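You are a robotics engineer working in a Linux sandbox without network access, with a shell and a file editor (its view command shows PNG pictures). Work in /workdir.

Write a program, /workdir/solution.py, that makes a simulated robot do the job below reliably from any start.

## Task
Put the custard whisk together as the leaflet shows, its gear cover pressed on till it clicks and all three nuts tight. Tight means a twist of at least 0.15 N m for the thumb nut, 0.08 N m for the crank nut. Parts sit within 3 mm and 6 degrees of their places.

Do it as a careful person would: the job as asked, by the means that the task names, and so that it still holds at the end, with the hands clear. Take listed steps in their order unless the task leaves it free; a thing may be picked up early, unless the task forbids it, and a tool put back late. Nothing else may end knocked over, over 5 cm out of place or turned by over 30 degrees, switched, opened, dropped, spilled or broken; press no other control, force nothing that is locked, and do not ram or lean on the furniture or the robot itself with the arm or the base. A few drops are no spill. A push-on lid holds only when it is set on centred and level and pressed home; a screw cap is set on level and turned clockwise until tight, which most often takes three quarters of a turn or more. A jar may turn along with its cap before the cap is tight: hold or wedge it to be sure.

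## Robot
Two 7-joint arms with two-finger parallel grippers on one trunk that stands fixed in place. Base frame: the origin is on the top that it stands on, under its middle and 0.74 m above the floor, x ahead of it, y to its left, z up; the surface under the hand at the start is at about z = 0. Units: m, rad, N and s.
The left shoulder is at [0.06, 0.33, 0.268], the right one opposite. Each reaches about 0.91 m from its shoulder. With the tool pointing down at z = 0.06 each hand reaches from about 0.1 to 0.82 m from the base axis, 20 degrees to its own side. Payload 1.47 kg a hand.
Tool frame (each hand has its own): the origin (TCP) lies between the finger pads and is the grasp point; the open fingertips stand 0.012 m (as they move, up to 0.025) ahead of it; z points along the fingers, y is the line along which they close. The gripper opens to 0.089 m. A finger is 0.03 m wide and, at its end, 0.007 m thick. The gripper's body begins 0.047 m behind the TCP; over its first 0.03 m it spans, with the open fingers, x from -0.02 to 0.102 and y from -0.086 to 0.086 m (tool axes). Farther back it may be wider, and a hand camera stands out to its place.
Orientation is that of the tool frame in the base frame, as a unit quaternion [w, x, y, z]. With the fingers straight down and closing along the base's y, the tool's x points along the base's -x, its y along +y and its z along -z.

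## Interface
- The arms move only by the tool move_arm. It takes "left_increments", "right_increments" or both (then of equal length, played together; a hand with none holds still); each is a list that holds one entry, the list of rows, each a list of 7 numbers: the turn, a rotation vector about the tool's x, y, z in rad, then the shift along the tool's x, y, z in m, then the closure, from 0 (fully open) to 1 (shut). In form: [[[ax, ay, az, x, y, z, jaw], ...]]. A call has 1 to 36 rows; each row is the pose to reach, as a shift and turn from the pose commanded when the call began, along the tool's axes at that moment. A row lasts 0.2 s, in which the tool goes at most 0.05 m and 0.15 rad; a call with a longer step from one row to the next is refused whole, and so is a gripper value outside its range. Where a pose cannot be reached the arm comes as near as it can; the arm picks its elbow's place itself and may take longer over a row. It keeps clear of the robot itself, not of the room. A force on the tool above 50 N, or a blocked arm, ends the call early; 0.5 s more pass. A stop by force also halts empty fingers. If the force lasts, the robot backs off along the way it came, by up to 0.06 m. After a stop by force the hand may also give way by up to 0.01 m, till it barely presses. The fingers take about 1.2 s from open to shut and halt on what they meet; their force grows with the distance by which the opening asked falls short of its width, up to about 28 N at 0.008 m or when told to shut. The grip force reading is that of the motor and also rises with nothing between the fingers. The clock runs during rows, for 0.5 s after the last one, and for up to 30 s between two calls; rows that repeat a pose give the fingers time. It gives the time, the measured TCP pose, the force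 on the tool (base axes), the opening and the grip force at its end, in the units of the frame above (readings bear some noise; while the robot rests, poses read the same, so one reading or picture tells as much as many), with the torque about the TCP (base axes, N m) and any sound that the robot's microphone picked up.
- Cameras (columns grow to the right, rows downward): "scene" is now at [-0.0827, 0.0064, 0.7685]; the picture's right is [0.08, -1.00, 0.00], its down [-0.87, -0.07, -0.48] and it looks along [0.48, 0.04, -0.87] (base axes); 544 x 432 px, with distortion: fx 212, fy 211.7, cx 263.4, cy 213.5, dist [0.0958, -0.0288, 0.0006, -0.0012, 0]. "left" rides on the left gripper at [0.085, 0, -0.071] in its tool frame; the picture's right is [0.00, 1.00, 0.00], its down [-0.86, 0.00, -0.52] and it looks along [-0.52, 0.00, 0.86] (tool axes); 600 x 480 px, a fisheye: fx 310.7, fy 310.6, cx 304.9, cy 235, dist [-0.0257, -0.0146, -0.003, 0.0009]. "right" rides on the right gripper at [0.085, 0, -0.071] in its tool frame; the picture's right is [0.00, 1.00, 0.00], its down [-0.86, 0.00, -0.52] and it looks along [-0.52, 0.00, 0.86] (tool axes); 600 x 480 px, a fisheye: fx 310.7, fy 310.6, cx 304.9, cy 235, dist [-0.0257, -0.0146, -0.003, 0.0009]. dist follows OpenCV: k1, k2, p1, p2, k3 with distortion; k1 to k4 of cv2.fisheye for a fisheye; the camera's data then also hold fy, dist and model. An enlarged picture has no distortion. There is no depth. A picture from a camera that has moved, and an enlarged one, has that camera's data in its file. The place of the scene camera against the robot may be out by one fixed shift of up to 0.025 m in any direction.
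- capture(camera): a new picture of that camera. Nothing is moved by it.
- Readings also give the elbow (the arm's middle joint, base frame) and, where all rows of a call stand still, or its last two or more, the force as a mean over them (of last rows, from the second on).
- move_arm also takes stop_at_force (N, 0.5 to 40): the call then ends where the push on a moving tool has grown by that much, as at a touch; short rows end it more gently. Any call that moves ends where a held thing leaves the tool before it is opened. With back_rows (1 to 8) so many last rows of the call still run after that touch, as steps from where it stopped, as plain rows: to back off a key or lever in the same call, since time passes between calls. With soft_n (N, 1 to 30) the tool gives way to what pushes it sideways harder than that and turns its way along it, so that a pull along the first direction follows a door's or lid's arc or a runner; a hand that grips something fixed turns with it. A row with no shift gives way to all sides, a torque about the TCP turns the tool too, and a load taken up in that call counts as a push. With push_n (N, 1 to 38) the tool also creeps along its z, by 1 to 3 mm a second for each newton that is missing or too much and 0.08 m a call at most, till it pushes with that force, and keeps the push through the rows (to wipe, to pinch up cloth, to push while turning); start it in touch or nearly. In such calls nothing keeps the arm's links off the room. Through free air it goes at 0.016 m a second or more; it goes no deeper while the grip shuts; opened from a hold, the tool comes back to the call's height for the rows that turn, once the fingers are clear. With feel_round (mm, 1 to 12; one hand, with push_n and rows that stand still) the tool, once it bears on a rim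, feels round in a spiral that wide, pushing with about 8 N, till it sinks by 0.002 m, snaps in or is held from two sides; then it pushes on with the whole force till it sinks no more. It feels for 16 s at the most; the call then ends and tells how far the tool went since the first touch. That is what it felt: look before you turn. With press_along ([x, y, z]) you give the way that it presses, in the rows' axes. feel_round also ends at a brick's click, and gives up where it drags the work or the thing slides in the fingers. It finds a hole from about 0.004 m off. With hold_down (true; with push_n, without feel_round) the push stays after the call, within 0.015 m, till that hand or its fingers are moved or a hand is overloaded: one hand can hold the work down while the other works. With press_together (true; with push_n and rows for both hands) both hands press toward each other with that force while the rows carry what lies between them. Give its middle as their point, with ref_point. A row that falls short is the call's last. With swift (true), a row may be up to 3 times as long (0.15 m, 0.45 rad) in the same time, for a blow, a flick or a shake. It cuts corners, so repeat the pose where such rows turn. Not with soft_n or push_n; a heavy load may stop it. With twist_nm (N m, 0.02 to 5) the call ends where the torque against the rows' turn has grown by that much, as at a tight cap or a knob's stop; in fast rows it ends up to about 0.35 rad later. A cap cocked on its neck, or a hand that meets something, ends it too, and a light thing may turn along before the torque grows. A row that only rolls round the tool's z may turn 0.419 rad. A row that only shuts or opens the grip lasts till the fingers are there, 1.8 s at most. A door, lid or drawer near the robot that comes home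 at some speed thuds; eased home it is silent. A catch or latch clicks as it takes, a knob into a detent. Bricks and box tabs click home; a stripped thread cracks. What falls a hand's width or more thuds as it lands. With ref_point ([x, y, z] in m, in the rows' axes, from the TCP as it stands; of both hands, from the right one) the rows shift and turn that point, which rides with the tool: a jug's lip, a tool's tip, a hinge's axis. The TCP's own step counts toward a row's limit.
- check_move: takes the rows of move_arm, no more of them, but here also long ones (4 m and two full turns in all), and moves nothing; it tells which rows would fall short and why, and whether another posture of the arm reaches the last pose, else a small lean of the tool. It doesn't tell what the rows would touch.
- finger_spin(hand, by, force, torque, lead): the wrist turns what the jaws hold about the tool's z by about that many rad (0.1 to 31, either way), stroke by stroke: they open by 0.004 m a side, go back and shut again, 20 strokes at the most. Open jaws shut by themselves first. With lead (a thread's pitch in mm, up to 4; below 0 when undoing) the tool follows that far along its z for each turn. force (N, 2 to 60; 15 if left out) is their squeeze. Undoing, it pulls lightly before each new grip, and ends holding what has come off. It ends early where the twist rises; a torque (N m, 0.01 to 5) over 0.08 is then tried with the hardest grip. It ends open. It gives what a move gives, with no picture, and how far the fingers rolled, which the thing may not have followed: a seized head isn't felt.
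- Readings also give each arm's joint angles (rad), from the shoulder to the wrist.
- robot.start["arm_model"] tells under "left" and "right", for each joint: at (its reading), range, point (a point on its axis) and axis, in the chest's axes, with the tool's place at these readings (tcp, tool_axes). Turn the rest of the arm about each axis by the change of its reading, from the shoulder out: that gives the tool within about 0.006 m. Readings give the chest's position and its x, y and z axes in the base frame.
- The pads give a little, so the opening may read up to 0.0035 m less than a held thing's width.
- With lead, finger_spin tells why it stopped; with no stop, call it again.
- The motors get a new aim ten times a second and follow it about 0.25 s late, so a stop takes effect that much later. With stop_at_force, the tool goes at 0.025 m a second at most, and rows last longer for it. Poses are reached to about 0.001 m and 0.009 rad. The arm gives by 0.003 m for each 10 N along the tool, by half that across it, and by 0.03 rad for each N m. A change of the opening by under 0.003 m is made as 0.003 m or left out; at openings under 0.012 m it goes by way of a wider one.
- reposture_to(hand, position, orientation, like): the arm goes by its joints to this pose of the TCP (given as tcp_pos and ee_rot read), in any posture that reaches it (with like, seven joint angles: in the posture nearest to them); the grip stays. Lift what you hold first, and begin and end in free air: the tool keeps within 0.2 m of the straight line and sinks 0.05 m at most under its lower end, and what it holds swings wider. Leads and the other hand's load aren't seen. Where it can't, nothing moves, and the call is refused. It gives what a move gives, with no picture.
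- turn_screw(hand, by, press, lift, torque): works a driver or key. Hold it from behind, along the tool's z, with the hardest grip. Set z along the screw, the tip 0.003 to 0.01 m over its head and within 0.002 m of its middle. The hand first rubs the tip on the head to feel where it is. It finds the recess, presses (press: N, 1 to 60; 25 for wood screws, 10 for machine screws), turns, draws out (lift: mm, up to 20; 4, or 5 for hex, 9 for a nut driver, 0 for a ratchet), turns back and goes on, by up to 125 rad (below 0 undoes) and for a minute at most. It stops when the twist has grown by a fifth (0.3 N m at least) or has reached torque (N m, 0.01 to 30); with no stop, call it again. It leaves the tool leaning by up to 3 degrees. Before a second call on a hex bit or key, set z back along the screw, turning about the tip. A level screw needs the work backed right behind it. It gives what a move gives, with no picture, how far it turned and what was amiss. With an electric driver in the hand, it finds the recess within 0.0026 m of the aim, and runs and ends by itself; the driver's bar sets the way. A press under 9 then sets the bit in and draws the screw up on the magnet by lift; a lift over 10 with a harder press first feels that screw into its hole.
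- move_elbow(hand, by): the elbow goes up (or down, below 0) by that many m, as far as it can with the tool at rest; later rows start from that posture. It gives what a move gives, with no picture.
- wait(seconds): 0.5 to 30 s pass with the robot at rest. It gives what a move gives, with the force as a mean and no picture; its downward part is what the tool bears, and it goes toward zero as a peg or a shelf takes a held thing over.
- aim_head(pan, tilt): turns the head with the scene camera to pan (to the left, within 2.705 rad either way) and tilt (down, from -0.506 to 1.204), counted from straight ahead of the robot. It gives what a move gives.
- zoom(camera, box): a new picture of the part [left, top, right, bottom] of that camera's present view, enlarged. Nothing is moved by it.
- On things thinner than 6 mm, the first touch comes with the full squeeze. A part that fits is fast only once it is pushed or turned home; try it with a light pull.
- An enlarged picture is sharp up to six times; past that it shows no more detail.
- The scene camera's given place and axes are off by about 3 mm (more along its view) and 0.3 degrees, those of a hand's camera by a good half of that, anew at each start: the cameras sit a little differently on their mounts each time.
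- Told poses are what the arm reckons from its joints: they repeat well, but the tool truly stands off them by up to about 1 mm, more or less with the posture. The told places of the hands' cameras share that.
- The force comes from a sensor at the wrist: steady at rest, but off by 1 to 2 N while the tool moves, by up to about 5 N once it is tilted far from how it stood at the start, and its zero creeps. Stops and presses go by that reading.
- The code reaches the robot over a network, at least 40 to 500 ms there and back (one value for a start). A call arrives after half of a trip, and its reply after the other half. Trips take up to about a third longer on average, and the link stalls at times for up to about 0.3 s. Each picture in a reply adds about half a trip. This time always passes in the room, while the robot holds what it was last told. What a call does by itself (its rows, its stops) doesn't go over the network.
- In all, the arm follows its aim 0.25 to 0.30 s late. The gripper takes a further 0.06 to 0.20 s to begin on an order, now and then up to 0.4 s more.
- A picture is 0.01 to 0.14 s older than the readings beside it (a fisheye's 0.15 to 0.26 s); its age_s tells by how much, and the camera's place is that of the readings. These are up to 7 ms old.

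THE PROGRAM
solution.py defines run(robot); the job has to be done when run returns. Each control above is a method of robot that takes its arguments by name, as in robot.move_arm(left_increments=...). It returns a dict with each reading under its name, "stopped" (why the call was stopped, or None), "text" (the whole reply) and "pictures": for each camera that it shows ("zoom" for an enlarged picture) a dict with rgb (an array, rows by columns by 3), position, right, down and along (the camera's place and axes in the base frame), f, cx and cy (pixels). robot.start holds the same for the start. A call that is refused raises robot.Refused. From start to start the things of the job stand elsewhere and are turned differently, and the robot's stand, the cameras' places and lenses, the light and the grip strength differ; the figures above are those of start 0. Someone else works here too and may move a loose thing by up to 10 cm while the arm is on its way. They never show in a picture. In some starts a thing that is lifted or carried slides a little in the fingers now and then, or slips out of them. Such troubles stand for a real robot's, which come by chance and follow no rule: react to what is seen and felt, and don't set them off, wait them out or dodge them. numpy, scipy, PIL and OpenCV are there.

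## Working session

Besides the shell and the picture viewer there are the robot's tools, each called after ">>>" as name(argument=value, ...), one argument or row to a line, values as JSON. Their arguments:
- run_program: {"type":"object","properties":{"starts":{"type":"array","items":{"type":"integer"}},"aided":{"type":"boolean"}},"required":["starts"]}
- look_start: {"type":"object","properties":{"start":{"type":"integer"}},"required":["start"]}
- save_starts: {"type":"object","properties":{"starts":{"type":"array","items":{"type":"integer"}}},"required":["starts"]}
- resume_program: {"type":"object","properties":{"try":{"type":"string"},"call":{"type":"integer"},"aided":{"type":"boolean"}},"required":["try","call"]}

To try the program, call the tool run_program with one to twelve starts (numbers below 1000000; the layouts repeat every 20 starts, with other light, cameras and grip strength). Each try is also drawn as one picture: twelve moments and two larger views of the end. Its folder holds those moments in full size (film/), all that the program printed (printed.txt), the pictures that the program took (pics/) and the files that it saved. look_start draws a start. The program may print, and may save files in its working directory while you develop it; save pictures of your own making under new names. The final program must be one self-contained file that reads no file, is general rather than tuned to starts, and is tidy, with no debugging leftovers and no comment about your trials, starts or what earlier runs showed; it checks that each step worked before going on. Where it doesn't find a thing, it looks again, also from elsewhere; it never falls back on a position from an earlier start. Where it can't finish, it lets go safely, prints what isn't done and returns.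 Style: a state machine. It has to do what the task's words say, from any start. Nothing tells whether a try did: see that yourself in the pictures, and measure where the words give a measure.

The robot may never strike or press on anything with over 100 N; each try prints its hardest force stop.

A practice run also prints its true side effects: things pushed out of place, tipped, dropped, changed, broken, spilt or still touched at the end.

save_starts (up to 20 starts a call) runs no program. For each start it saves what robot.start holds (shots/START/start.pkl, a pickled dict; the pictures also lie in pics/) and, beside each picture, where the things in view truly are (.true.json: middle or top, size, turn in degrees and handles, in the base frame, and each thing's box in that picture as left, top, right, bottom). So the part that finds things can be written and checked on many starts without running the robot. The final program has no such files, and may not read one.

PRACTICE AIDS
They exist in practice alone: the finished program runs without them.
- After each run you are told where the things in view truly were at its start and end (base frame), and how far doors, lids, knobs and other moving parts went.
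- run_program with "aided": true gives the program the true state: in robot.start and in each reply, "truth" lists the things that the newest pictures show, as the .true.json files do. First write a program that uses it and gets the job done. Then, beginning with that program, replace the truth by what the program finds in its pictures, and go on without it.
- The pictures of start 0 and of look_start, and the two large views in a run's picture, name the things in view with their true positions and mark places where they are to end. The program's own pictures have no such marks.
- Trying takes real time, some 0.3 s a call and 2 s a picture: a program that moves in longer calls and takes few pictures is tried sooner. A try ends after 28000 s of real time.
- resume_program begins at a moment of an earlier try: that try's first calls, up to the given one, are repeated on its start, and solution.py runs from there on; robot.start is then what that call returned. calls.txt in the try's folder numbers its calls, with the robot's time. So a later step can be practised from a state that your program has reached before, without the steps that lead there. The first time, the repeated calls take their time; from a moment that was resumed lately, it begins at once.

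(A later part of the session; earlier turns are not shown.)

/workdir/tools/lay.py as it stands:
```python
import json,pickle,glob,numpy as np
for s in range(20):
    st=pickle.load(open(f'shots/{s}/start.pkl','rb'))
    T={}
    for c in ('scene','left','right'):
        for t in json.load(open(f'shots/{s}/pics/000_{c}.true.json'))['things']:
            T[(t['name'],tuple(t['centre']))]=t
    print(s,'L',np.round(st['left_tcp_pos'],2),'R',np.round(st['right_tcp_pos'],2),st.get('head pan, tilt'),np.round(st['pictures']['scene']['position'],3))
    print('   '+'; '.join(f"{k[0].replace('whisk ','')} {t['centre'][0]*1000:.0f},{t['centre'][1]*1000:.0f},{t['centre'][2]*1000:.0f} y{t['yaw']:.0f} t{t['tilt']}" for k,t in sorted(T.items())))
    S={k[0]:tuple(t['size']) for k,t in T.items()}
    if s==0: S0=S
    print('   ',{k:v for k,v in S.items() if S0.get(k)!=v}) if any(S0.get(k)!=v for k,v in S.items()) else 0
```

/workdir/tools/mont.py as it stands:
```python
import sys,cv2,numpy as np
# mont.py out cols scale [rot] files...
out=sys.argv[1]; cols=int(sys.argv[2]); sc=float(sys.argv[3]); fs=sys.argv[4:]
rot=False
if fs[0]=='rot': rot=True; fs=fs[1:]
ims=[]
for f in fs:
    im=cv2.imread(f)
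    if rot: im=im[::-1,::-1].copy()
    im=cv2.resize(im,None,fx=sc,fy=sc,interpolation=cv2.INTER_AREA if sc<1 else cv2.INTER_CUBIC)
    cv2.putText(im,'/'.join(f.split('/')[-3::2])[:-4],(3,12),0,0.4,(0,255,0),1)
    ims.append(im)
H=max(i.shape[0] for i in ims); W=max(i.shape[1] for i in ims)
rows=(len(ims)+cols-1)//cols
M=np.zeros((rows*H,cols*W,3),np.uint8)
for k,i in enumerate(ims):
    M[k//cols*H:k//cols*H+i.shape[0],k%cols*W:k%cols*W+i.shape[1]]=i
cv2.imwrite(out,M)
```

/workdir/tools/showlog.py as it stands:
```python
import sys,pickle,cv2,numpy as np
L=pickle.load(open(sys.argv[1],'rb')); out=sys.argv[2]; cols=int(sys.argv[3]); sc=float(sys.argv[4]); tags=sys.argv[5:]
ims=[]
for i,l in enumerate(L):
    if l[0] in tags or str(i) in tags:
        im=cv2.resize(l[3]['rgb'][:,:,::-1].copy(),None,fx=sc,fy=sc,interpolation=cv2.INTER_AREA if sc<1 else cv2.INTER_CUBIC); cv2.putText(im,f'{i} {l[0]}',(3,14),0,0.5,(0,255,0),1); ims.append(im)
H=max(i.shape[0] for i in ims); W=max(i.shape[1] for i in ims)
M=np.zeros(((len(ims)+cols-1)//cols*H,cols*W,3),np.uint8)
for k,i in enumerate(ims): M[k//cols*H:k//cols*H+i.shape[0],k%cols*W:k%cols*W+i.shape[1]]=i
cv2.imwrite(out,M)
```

View /workdir/start0/pics/000_scene.png

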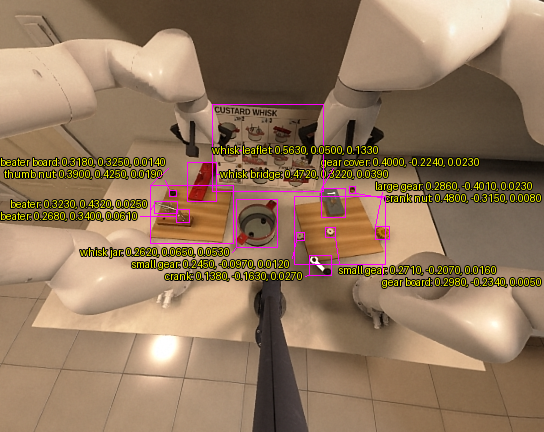

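```bash
cd /workdir && python3 tools/lay.py; cat shots/0/pics/000_scene.true.json | head -c 3000
```

```text
0 L [0.4  0.23 0.27] R [ 0.3  -0.11  0.37] [0.082, 1.065] [-0.083  0.006  0.768]
   beater 268,340,61 y90 t0; beater 323,432,25 y-105 t92; beater board 318,325,14 y-90 t0; crank 138,-163,27 y-131 t12; crank nut 480,-315,8 y86 t180; gear board 298,-234,5 y-76 t0; gear cover 400,-224,23 y12 t0; large gear 286,-401,23 y-80 t13; small gear 245,-97,12 y98 t23; small gear 271,-207,16 y109 t0; thumb nut 199,488,9 y-151 t0; thumb nut 390,425,19 y30 t0; bridge 472,322,39 y-4 t4; jar 262,65,53 y-32 t0; leaflet 563,50,133 y-90 t0
1 L [0.36 0.29 0.33] R [ 0.39 -0.07  0.29] None [-0.016  0.056  1.136]
   beater 188,239,51 y164 t0; beater 231,382,61 y126 t0; beater board 265,396,14 y-89 t0; crank 303,-370,20 y-11 t0; crank nut 409,-248,8 y63 t0; gear board 268,-175,5 y-90 t0; gear cover 328,-137,23 y143 t0; large gear 341,-304,28 y-160 t0; small gear 80,-68,6 y165 t0; small gear 218,-124,16 y96 t0; thumb nut 155,473,19 y96 t0; thumb nut 205,564,9 y91 t0; bridge 397,476,40 y-9 t5; jar 239,89,53 y12 t0; leaflet 531,97,133 y-89 t0
2 L [0.32 0.05 0.37] R [ 0.4  -0.23  0.29] None [-0.138 -0.465  0.85 ]
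   beater 229,266,51 y136 t0; beater 315,354,61 y91 t0; crank 369,-422,20 y-178 t0; crank nut 459,-294,18 y-13 t0; gear board 361,-226,5 y-89 t0; gear cover 234,-147,22 y-127 t9; large gear 524,-240,18 y-3 t0; small gear 286,-299,16 y-91 t0; small gear 355,-259,16 y-35 t0; thumb nut 226,385,9 y-19 t0; thumb nut 256,55,9 y112 t0; bridge 476,401,41 y-145 t0; jar 369,54,53 y90 t0; leaflet 615,55,133 y-92 t0
3 L [0.44 0.15 0.3 ] R [ 0.39 -0.26  0.3 ] None [0.015 0.964 0.496]
   beater 421,346,25 y179 t92; beater 483,229,51 y100 t0; beater board 368,375,14 y-90 t0; crank 243,-80,30 y44 t0; crank nut 480,-224,18 y-125 t0; gear board 368,-175,5 y-90 t0; gear cover 449,-117,23 y-84 t0; large gear 363,-248,28 y65 t0; small gear 354,-148,16 y-96 t0; small gear 384,-405,6 y-12 t0; thumb nut 346,291,19 y-87 t0; thumb nut 360,485,19 y45 t0; bridge 290,558,31 y-178 t0; jar 331,96,53 y120 t0; leaflet 621,121,133 y-91 t0
4 L [0.41 0.2  0.29] R [ 0.37 -0.13  0.32] None [0.07  0.851 0.751]
   beater 222,171,51 y108 t0; beater 347,375,25 y28 t92; beater board 347,386,14 y-94 t0; crank 410,-348,20 y102 t0; crank nut 199,5,8 y-154 t0; gear board 368,-175,5 y-90 t0; gear cover 194,-103,13 y97 t0; large gear 386,-77,28 y153 t0; small gear 343,-185,16 y-95 t0; small gear 537,-177,6 y-103 t0; thumb nut 451,311,19 y-99 t0; thumb nut 508,350,9 y-103 t180; bridge 219,496,39 y74 t10; jar 409,104,53 y-103 t0; leaflet 624,128,133 y-90 t0
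5 L [0.4  0.35 0.31] R [ 0.39 -0.07  0.36] None [-0.066 -0.05   1.399]
   beater 237,374,25 y36 t92; beater 307,413,25 y60 t92; beater board 334,468,14 y-86 t0; clamp nut 487,-50,680 y90 t0; clamp nut 487,15,680 y90 t0; crank 225,3,26 y-168 t10; crank nut 397,-171,18 y72 t0; gear cover 431,-57,23 y-102 t0; hand wheel 500,-185,676 y90 t0; large gear 219,110,18 y-163 t0; small gear 318,-133,16 y17 t0; small gear 492,-192,15 y-36 t38; thumb nut 222,586,19 y-42 t0; thumb nut 486,261,9 y25 t0; bridge 468,507,40 y-20 t5; jar 371,206,53 y-90 t0
    {'clamp nut': (0.032, 0.032, 0.019), 'hand wheel': (0.057, 0.057, 0.012)}
6 L [0.39 0.05 0.32] R [ 0.39 -0.24  0.31] None [-0.124  0.005  1.074]
   beater 212,380,19 y-19 t92; beater 367,294,25 y105 t92; beater board 352,295,14 y-82 t0; crank 388,-179,30 y87 t0; crank nut 309,-355,18 y169 t0; gear board 351,-276,5 y-89 t0; gear cover 189,-226,18 y-103 t11; large gear 431,-440,18 y156 t0; small gear 310,-246,16 y45 t0; small gear 427,-372,16 y-21 t0; thumb nut 237,445,9 y-37 t0; thumb nut 301,196,19 y-22 t0; bridge 426,420,41 y7 t0; jar 332,-7,53 y97 t0; leaflet 626,59,133 y-91 t0
7 L [0.44 0.15 0.27] R [ 0.38 -0.26  0.3 ] None [ 0.067 -0.042  1.089]
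   beater 243,252,25 y-142 t92; beater 358,374,25 y-36 t92; beater board 331,333,14 y-91 t0; crank 438,-293,30 y92 t0; crank nut 365,-135,18 y56 t0; gear board 380,-216,5 y-90 t0; gear cover 445,-156,23 y-90 t0; large gear 253,-155,26 y-16 t25; small gear 277,-362,12 y-104 t23; small gear 349,-200,16 y-1 t0; thumb nut 341,199,19 y147 t0; thumb nut 487,142,9 y-7 t0; bridge 303,499,31 y-2 t0; jar 323,48,53 y12 t0; leaflet 613,50,133 y-90 t0
8 L [0.37 0.14 0.32] R [ 0.36 -0.16  0.37] None [0.108 0.883 0.552]
   beater 390,350,25 y8 t92; beater 417,292,25 y8 t92; beater board 368,375,14 y-90 t0; crank 411,-124,30 y80 t0; crank nut 243,-68,18 y-163 t0; gear board 368,-186,5 y-87 t0; gear cover 513,-213,18 y-87 t11; large gear 301,-281,28 y78 t0; small gear 339,-166,16 y172 t0; small gear 434,-309,16 y69 t0; thumb nut 214,256,9 y-91 t0; thumb nut 520,343,9 y157 t0; bridge 510,439,40 y-11 t4; jar 413,100,53 y-79 t0; leaflet 621,87,133 y-90 t0
9 L [0.38 0.09 0.32] R [ 0.35 -0.18  0.33] None [0.02 0.96 0.51]
   beater 313,371,61 y90 t0; beater 455,248,25 y80 t92; beater board 363,356,14 y-90 t0; crank 505,-385,26 y1 t10; crank nut 500,-300,11 y-93 t90; gear board 366,-255,5 y-92 t0; gear cover 437,-215,23 y173 t0; large gear 413,-400,26 y126 t23; small gear 190,-40,6 y-136 t0; small gear 326,-216,16 y108 t0; thumb nut 268,104,9 y173 t0; thumb nut 404,205,11 y-49 t50; bridge 407,435,41 y75 t0; jar 385,47,53 y-89 t0; leaflet 612,74,133 y-88 t0
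10 L [0.37 0.13 0.37] R [ 0.35 -0.18  0.33] None [ 0.037 -0.071  1.07 ]
   beater 222,194,51 y45 t0; beater 392,318,25 y95 t92; beater board 368,325,14 y-90 t0; crank 333,-107,30 y-44 t0; crank nut 275,-343,18 y-162 t0; gear board 355,-223,5 y-88 t0; gear cover 318,-424,13 y2 t0; large gear 439,-161,28 y-36 t0; small gear 336,-253,16 y-43 t0; small gear 588,-339,6 y9 t0; thumb nut 211,257,9 y85 t0; thumb nut 262,121,9 y-148 t0; bridge 478,392,41 y12 t0; jar 378,69,53 y-89 t0; leaflet 621,43,133 y-88 t0
11 L [0.49 0.12 0.26] R [ 0.4  -0.23  0.27] None [-0.358  1.514  0.72 ]
   beater 323,287,61 y92 t0; beater 424,190,25 y-46 t92; beater board 374,274,14 y-88 t0; crank 411,-364,30 y-16 t0; crank nut 528,-338,8 y-86 t0; gear board 322,-276,5 y-82 t0; gear cover 350,-160,23 y7 t0; large gear 169,-174,23 y-113 t16; small gear 310,-259,16 y106 t0; small gear 579,-280,6 y57 t0; strainer disc 510,215,680 y90 t0; thumb nut 214,273,9 y-25 t0; thumb nut 234,-86,9 y-40 t0; bridge 436,354,41 y58 t0; jar 396,14,53 y-93 t0; leaflet 623,-13,133 y-90 t0
    {'strainer disc': (0.076, 0.076, 0.02)}
12 L [0.47 0.43 0.27] R [ 0.39 -0.04  0.33] None [ 0.003 -0.069  1.09 ]
   beater 257,502,25 y-134 t92; beater 318,497,61 y95 t0; beater board 369,487,14 y-85 t0; crank 272,-245,20 y39 t0; crank nut 336,-202,18 y-91 t0; gear board 368,-75,5 y-90 t0; gear cover 249,-11,23 y91 t0; large gear 215,123,18 y101 t0; small gear 327,-21,16 y103 t0; small gear 502,-245,6 y-38 t0; thumb nut 234,460,12 y85 t90; thumb nut 248,238,9 y24 t0; bridge 435,458,41 y-108 t0; jar 378,194,53 y-99 t0; leaflet 625,185,133 y-93 t0
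13 L [0.43 0.17 0.28] R [ 0.44 -0.15  0.29] None [-0.057  0.064  1.126]
   beater 218,340,61 y90 t0; beater 389,237,19 y-180 t92; beater board 268,325,14 y-90 t0; crank 171,-403,12 y-17 t90; crank nut 305,-423,8 y-26 t0; gear board 261,-223,5 y-91 t0; gear cover 114,-108,19 y150 t6; large gear 401,-336,23 y7 t14; small gear 181,80,6 y-134 t0; small gear 286,-241,16 y-97 t0; thumb nut 127,211,9 y144 t0; thumb nut 326,210,19 y-3 t0; bridge 322,405,41 y-85 t0; jar 309,35,53 y-93 t0; leaflet 524,5,133 y-93 t0
14 L [0.41 0.22 0.31] R [ 0.43 -0.16  0.28] None [0.007 0.039 1.113]
   beater 417,346,25 y75 t92; beater 469,231,51 y35 t0; beater board 368,375,14 y-90 t0; crank 350,-104,30 y-4 t0; crank nut 436,-268,18 y142 t0; gear board 370,-170,5 y-93 t0; gear cover 438,-113,23 y-93 t0; large gear 245,-112,26 y31 t25; small gear 360,-163,16 y-26 t0; small gear 553,-276,6 y-77 t0; thumb nut 284,407,19 y-9 t0; thumb nut 468,353,19 y-44 t0; bridge 477,481,41 y-150 t0; jar 387,90,53 y90 t0; leaflet 627,84,133 y-90 t0
15 L [0.43 0.18 0.3 ] R [ 0.39 -0.24  0.33] None [-0.066 -0.101  1.031]
   beater 185,404,51 y-112 t0; beater 268,404,61 y87 t0; beater board 317,386,14 y-93 t0; crank 441,-221,25 y144 t9; crank nut 426,-43,10 y-5 t14; gear board 298,-171,5 y-98 t0; gear cover 342,-111,23 y19 t0; large gear 311,-337,18 y-16 t0; small gear 193,-148,16 y109 t0; small gear 302,-215,16 y-58 t0; thumb nut 188,172,9 y-100 t0; thumb nut 402,343,19 y69 t0; bridge 429,441,41 y-28 t0; jar 353,110,53 y-80 t0; leaflet 573,119,133 y-91 t0
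16 L [0.45 0.1  0.28] R [ 0.37 -0.28  0.34] None [-0.049 -0.08   1.061]
   beater 385,329,25 y34 t92; beater 423,189,25 y-54 t92; beater board 368,275,14 y-90 t0; crank 470,-198,30 y68 t0; crank nut 360,-458,8 y-55 t0; gear board 371,-280,5 y-91 t0; gear cover 204,-66,13 y-147 t0; large gear 265,-434,23 y8 t14; small gear 368,-141,14 y151 t35; small gear 385,-305,16 y95 t0; thumb nut 261,425,9 y13 t0; thumb nut 329,185,19 y-29 t0; bridge 495,338,41 y76 t10; jar 374,16,53 y-86 t0; leaflet 624,-10,133 y-88 t0
17 L [0.43 0.16 0.3 ] R [ 0.37 -0.12  0.31] None [-0.009  0.017  1.094]
   beater 302,277,25 y39 t92; beater 485,305,51 y5 t0; beater board 308,316,14 y-92 t0; crank 144,-179,12 y82 t90; crank nut 290,-97,18 y136 t0; gear board 309,-218,5 y-93 t0; gear cover 435,-258,22 y-32 t8; large gear 280,-398,18 y-15 t0; small gear 274,-145,16 y-106 t0; small gear 285,-203,16 y-67 t0; thumb nut 163,-36,9 y-14 t0; thumb nut 272,484,9 y157 t0; bridge 451,370,40 y-179 t5; jar 310,52,53 y172 t0; leaflet 567,59,133 y-89 t0
18 L [0.36 0.15 0.32] R [ 0.36 -0.17  0.36] None [0.014 0.934 0.582]
   beater 264,448,25 y78 t92; beater 314,369,61 y96 t0; beater board 365,360,14 y-84 t0; crank 475,-320,30 y75 t0; crank nut 517,-232,8 y47 t0; gear board 368,-225,5 y-90 t0; gear cover 337,-405,18 y36 t6; large gear 217,-226,18 y171 t0; small gear 156,-42,6 y-81 t0; small gear 352,-225,16 y107 t0; thumb nut 265,342,19 y32 t0; thumb nut 302,236,19 y96 t0; bridge 439,448,41 y73 t0; jar 334,47,53 y106 t0; leaflet 619,70,133 y-91 t0
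19 L [0.44 0.15 0.29] R [ 0.34 -0.2   0.37] None [ 0.007 -0.069  1.096]
   beater 216,357,22 y2 t114; beater 331,260,25 y-99 t92; beater board 356,290,14 y-81 t0; crank 466,-343,30 y32 t0; crank nut 407,-463,8 y11 t0; gear board 360,-273,5 y-89 t0; gear cover 424,-212,23 y-89 t0; large gear 355,-372,28 y159 t0; small gear 270,-162,16 y-77 t0; small gear 318,-293,16 y-143 t0; thumb nut 263,433,12 y-168 t90; thumb nut 281,185,19 y95 t0; bridge 419,393,41 y-177 t0; jar 397,10,53 y-100 t0; leaflet 623,21,133 y-92 t0
{"time_s": 0.0, "things": [{"name": "whisk jar", "centre": [0.262, 0.065, 0.053], "size": [0.204, 0.136, 0.105], "yaw": -32.0, "tilt": 0, "foot_top_z": [0.0, 0.105], "box": [236, 199, 277, 247]}, {"name": "whisk bridge", "centre": [0.472, 0.322, 0.039], "size": [0.21, 0.058, 0.062], "yaw": -4.0, "tilt": 4, "foot_top_z": [0.0, 0.078], "box": [187, 162, 216, 201]}, {"name": "beater", "centre": [0.323, 0.432, 0.025], "size": [0.034, 0.034, 0.102], "yaw": -105.0, "tilt": 92, "foot_top_z": [0.007, 0.044], "box": [154, 201, 177, 213]}, {"name": "small gear", "centre": [0.245, -0.097, 0.012], "size": [0.033, 0.033, 0.012], "yaw": 98.0, "tilt": 23, "foot_top_z": [-0.001, 0.025], "box": [296, 232, 304, 240]}, {"name": "beater", "centre": [0.268, 0.34, 0.061], "size": [0.034, 0.034, 0.102], "yaw": 90.0, "tilt": 0, "foot_top_z": [0.01, 0.112], "box": [176, 209, 189, 222]}, {"name": "small gear", "centre": [0.271, -0.207, 0.016], "size": [0.033, 0.033, 0.012], "yaw": 109.0, "tilt": 0, "foot_top_z": [0.01, 0.022], "box": [325, 227, 335, 237]}, {"name": "large gear", "centre": [0.286, -0.401, 0.023], "size": [0.049, 0.049, 0.035], "yaw": -80.0, "tilt": 13, "foot_top_z": [0.0, 0.045], "box": [375, 226, 389, 239]}, {"name": "crank", "centre": [0.138, -0.163, 0.027], "size": [0.078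, 0.024, 0.04], "yaw": -131.0, "tilt": 12, "foot_top_z": [-0.001, 0.054], "box": [309, 255, 331, 275]}, {"name": "thumb nut", "centre": [0.199, 0.488, 0.009], "size": [0.025, 0.025, 0.018], "yaw": -151.0, "tilt": 0, "foot_top_z": [0.0, 0.018]}, {"name": "thumb nut", "centre": [0.39, 0.425, 0.019], "size": [0.025, 0.025, 0.018], "yaw": 30.0, "tilt": 0, "foot_top_z": [0.01, 0.028], "box": [169, 190, 176, 196]}, {"name": "gear cover", "centre": [0.4, -0.224, 0.023], "size": [0.118, 0.058, 0.025], "yaw": 12.0, "tilt": 0, "foot_top_z": [0.01, 0.035], "box": [321, 188, 345, 217]}, {"name": "crank nut", "centre": [0.48, -0.315, 0.008], "size": [0.023, 0.023, 0.016], "yaw": 86.0, "tilt": 180, "foot_top_z": [0.0, 0.016], "box": [349, 186, 355, 193]}, {"name": "beater board", "centre": [0.318, 0.325, 0.014], "size": [0.27, 0.24, 0.028], "yaw": -90.0, "tilt": 0, "foot_top_z": [0.0, 0.028], "box": [150, 185, 233, 243]}, {"name": "whisk leaflet", "centre": [0.563, 0.05, 0.133], "size": [0.42, 0.193, 0.265], "yaw": -90.0, "tilt": 0, "foot_top_z": [0.0, 0.265], "box": [212, 104, 323, 191]}, {"name": "gear board", "centre": [0.298, -0.234, 0.005], "size": [0.27, 0.24, 0.01], "yaw": -76.0, "tilt": 0, "foot_top_z": [0.0, 0.01], "box": [294, 196, 385, 264]}]}
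```

```bash
cd /workdir && python3 tools/showlog.py runs/004_start0/log.pkl v/a.png 6 0.5 $(seq 0 29); python3 tools/showlog.py runs/005_start0/log.pkl v/b.png 6 0.5 $(seq 0 29); ls runs/003_start0 runs/003_start0/pics runs/001_start0/pics
```

```text
runs/001_start0/pics:
000_left.json
000_left.png
000_right.json
000_right.png
000_scene.json
000_scene.png
001_zoom.json
001_zoom.png
002_zoom.json
002_zoom.png
003_zoom.json
003_zoom.png
004_zoom.json
004_zoom.png
005_zoom.json
005_zoom.png
006_zoom.json
006_zoom.png
007_zoom.json
007_zoom.png
008_zoom.json
008_zoom.png
009_zoom.json
009_zoom.png
010_zoom.json
010_zoom.png
011_zoom.json
011_zoom.png
012_zoom.json
012_zoom.png
013_zoom.json
013_zoom.png
014_zoom.json
014_zoom.png
016_zoom.json
016_zoom.png
017_zoom.json
017_zoom.png
018_zoom.json
018_zoom.png

runs/003_start0:
calls.txt
film
film.png
log.pkl
pics
printed.txt
solution.py

runs/003_start0/pics:
000_left.json
000_left.png
000_right.json
000_right.png
000_scene.json
000_scene.png
002_zoom.json
002_zoom.png
004_zoom.json
004_zoom.png
007_zoom.json
007_zoom.png
009_zoom.json
009_zoom.png
011_zoom.json
011_zoom.png
014_zoom.json
014_zoom.png
016_zoom.json
016_zoom.png
017_right.json
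017_right.png
020_zoom.json
020_zoom.png
021_zoom.json
021_zoom.png
023_zoom.json
023_zoom.png
025_zoom.json
025_zoom.png
028_zoom.json
028_zoom.png
```

View /workdir/v/a.png

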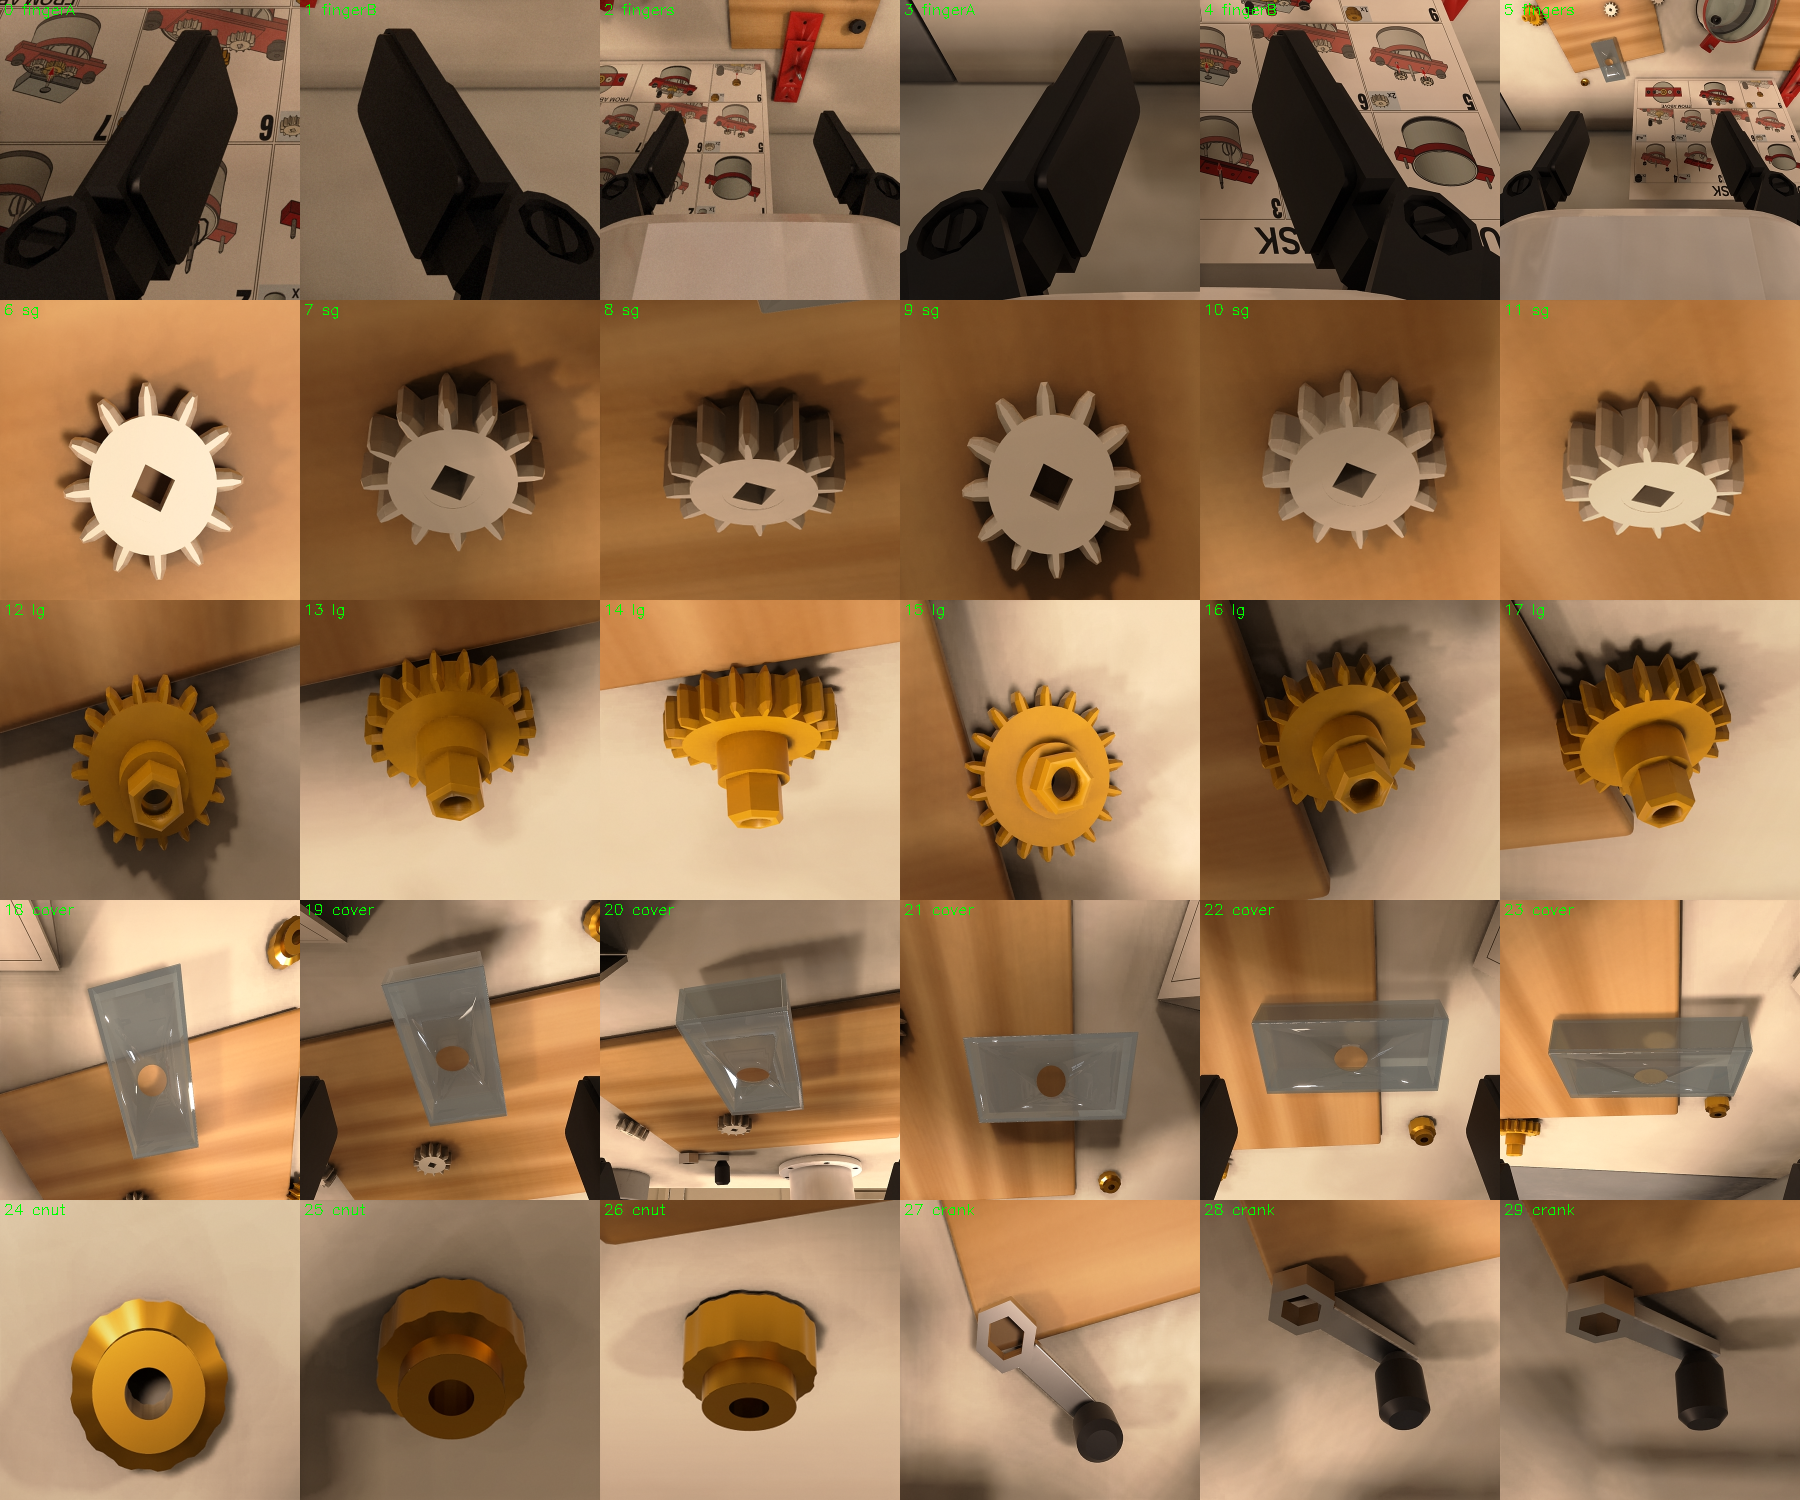

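View /workdir/v/b.png

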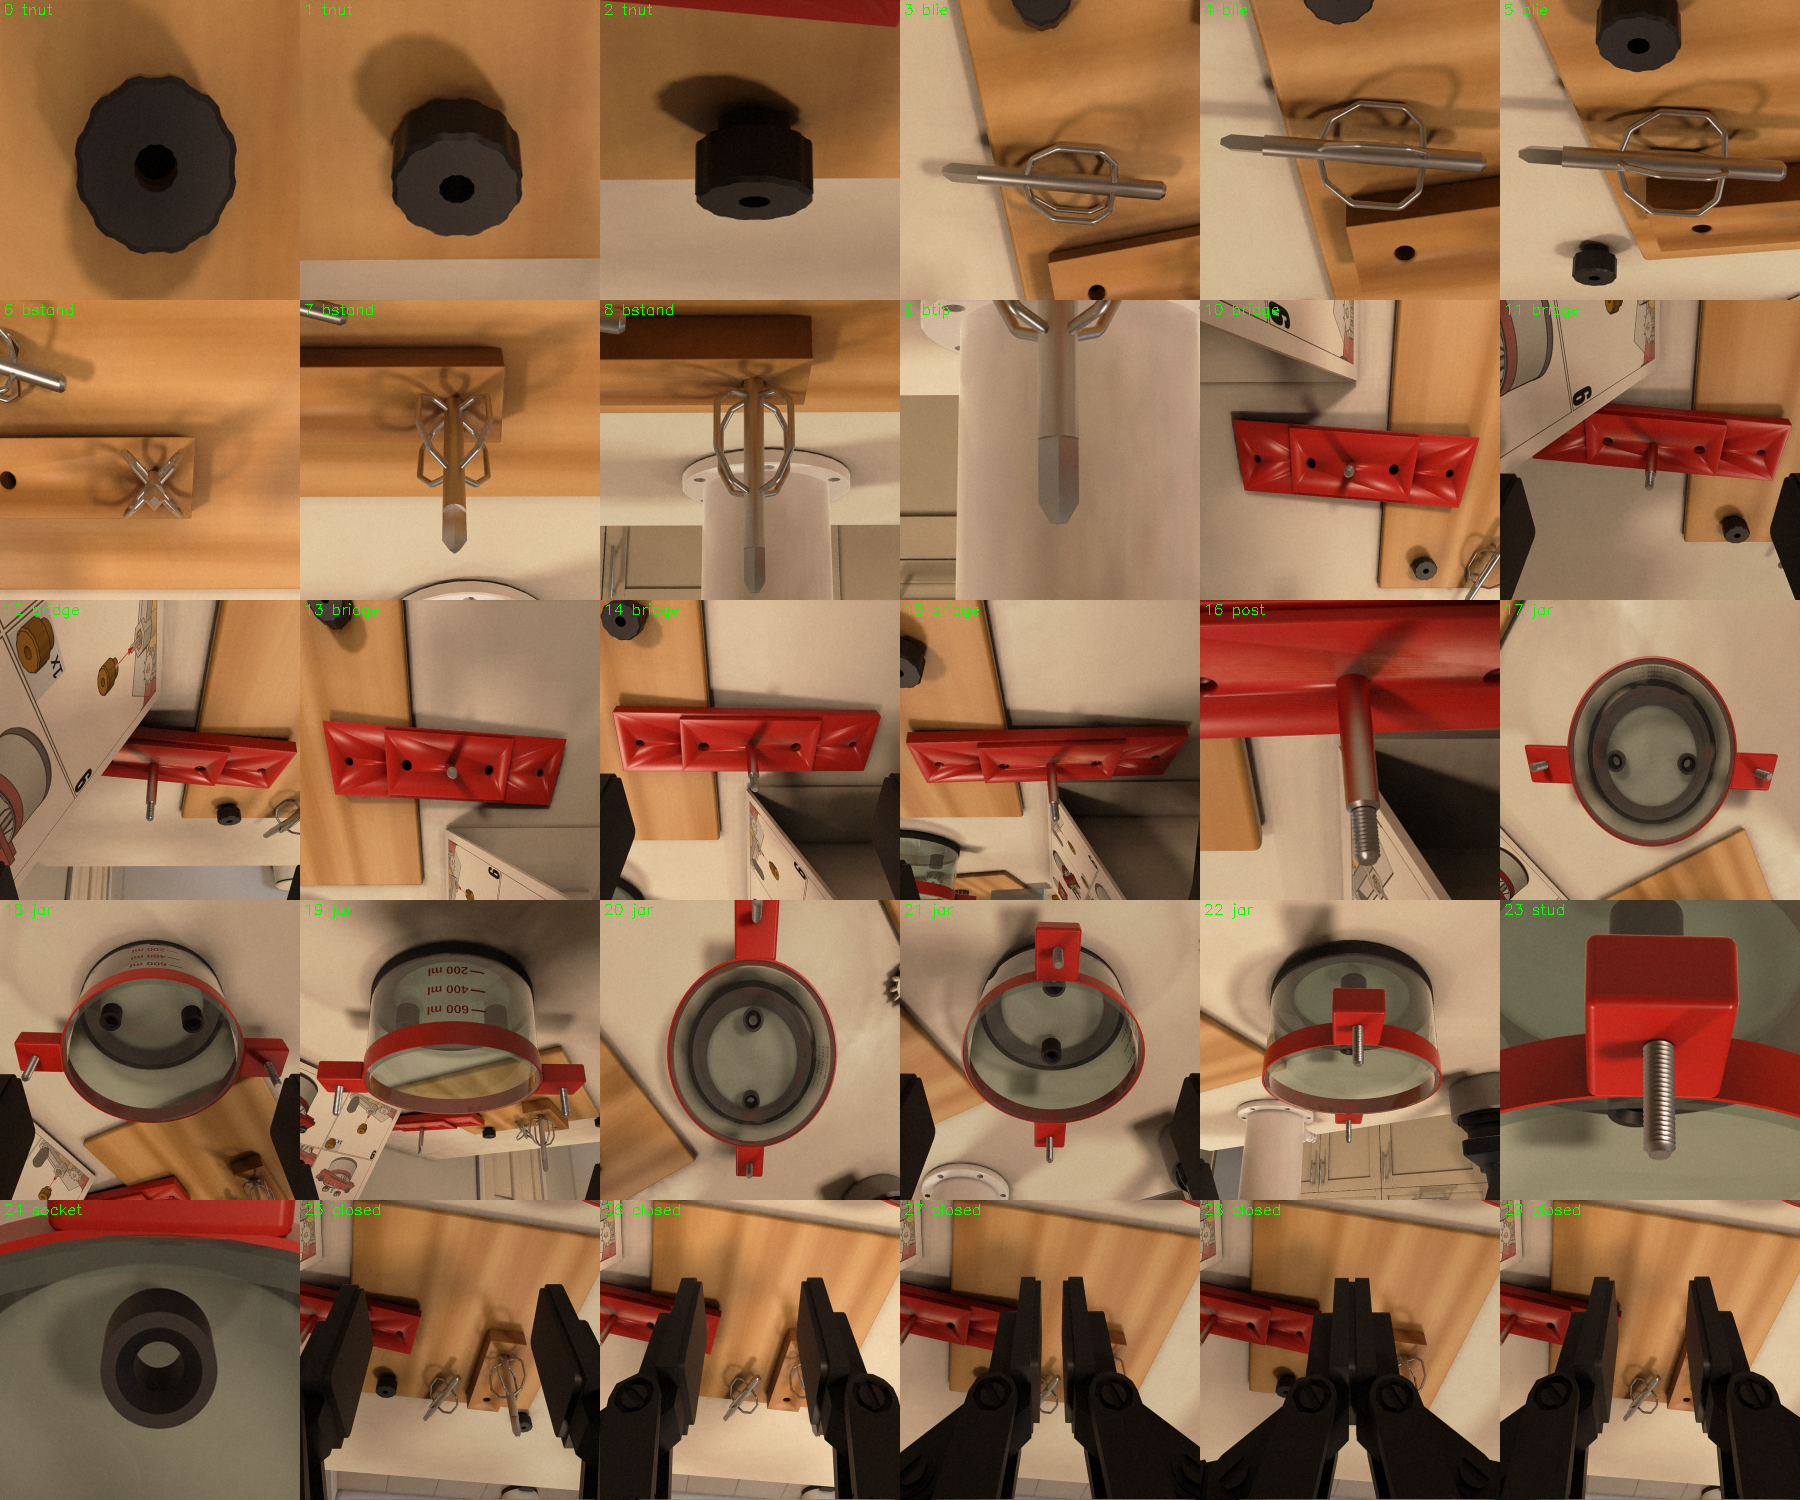

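```bash
cd /workdir && python3 tools/showlog.py runs/003_start0/log.pkl v/a.png 4 0.75 $(seq 0 12) 2>&1 | tail -1; python3 -c "
import pickle
s=pickle.load(open('shots/0/start.pkl','rb'))
print(s['arm_model']['left']); print(s['arm_model']['right']); print(s.keys()); print({k:v for k,v in s['pictures']['left'].items() if k!='rgb'})
"
```

```text
{'at': [0.64071, -0.42691, -0.30281, 2.32775, -0.12985, 1.22627, -2.73161], 'range': [[-3.05433, 3.05433], [-2.02458, 2.05949], [-3.05433, 3.05433], [-0.05236, 3.15905], [-3.05433, 3.05433], [-1.65806, 3.10669], [-3.05433, 3.05433]], 'point': [[0.06, 0.33, 0.0], [0.06, 0.33, 0.0], [-0.0372, 0.4025, 0.2667], [0.0087, 0.3878, 0.2875], [0.3324, 0.2588, 0.2441], [0.3324, 0.2588, 0.2441], [0.4021, 0.2286, 0.1471]], 'axis': [[0.0, 0.0, -1.0], [0.5978, 0.8017, 0.0], [0.3319, -0.2475, -0.9103], [0.3529, 0.9275, -0.1235], [-0.8638, 0.3737, 0.3379], [0.3965, 0.918, -0.0017], [0.0007, 0.0015, 1.0]], 'slides': [False, False, False, False, False, False, False], 'tcp': [0.402, 0.2283, -0.0027], 'tool_axes': [[-1.0, -0.0023, 0.0007], [-0.0023, 1.0, -0.0015], [-0.0007, -0.0015, -1.0]]}
{'at': [0.77266, -0.51505, -0.02932, 2.11551, -0.01431, 1.54078, -2.39267], 'range': [[-3.05433, 3.05433], [-2.02458, 2.05949], [-3.05433, 3.05433], [-0.05236, 3.15905], [-3.05433, 3.05433], [-1.65806, 3.10669], [-3.05433, 3.05433]], 'point': [[0.06, -0.33, 0.0], [0.06, -0.33, 0.0], [-0.0433, -0.4307, 0.255], [-0.0096, -0.4, 0.2809], [0.2439, -0.1665, 0.3481], [0.2439, -0.1665, 0.3481], [0.2997, -0.1148, 0.2511]], 'axis': [[0.0, 0.0, 1.0], [-0.6981, 0.716, 0.0], [-0.3527, -0.3438, 0.8703], [-0.6795, 0.7335, 0.0144], [0.733, 0.6796, -0.0298], [-0.6799, 0.7333, 0.0001], [0.0001, 0.0002, -1.0]], 'slides': [False, False, False, False, False, False, False], 'tcp': [0.2997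, -0.1147, 0.1013], 'tool_axes': [[-1.0, 0.0013, -0.0001], [0.0013, 1.0, 0.0002], [0.0001, 0.0002, -1.0]]}
dict_keys(['stopped', 'text', 'time_s', 'left_tcp_pos', 'left_ee_rot', 'left_ft_force', 'left_moment', 'left_opening', 'left_finger_force', 'left_joint angles', 'left_elbow', 'right_tcp_pos', 'right_ee_rot', 'right_ft_force', 'right_moment', 'right_opening', 'right_finger_force', 'right_joint angles', 'right_elbow', 'chest position', 'chest axes', 'head pan, tilt', 'pictures', 'arm_model'])
{'position': array([0.3179, 0.2281, 0.3366]), 'right': array([-4.1e-03,  1.0e+00, -9.0e-04]), 'down': array([0.8565, 0.004 , 0.5161]), 'along': array([ 0.5161,  0.0013, -0.8566]), 'f': 310.7, 'cx': 304.9, 'cy': 235.0, 'fy': 310.6, 'dist': array([-0.0257, -0.0146, -0.003 ,  0.0009]), 'model': 'fisheye', 'age_s': 0.231}
```

View /workdir/v/a.png

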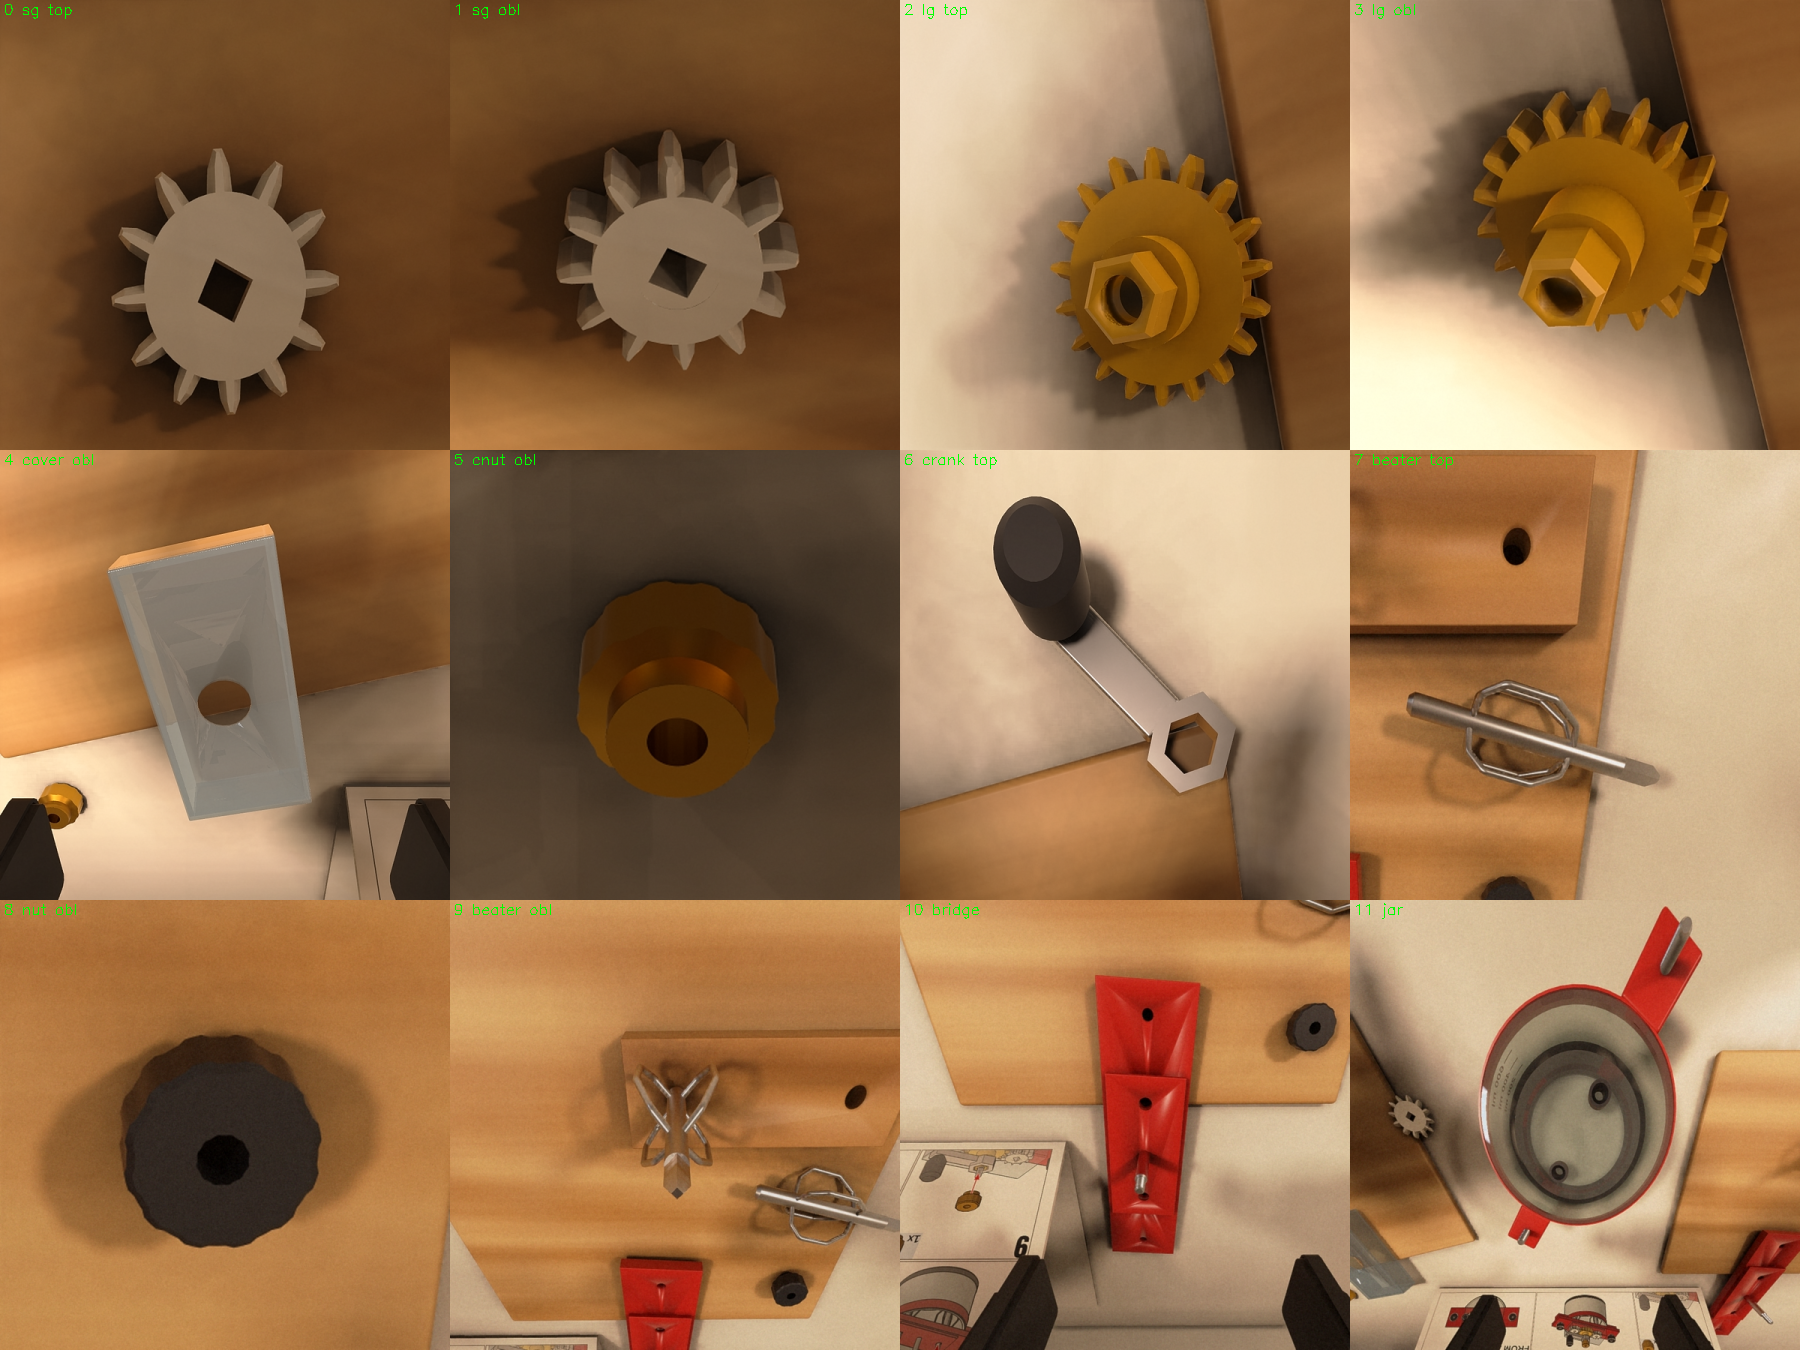

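```bash
cd /workdir && python3 tools/mont.py v/a.png 6 0.5 rot runs/001_start0/pics/0*_zoom.png
```

```text
(no output)
```

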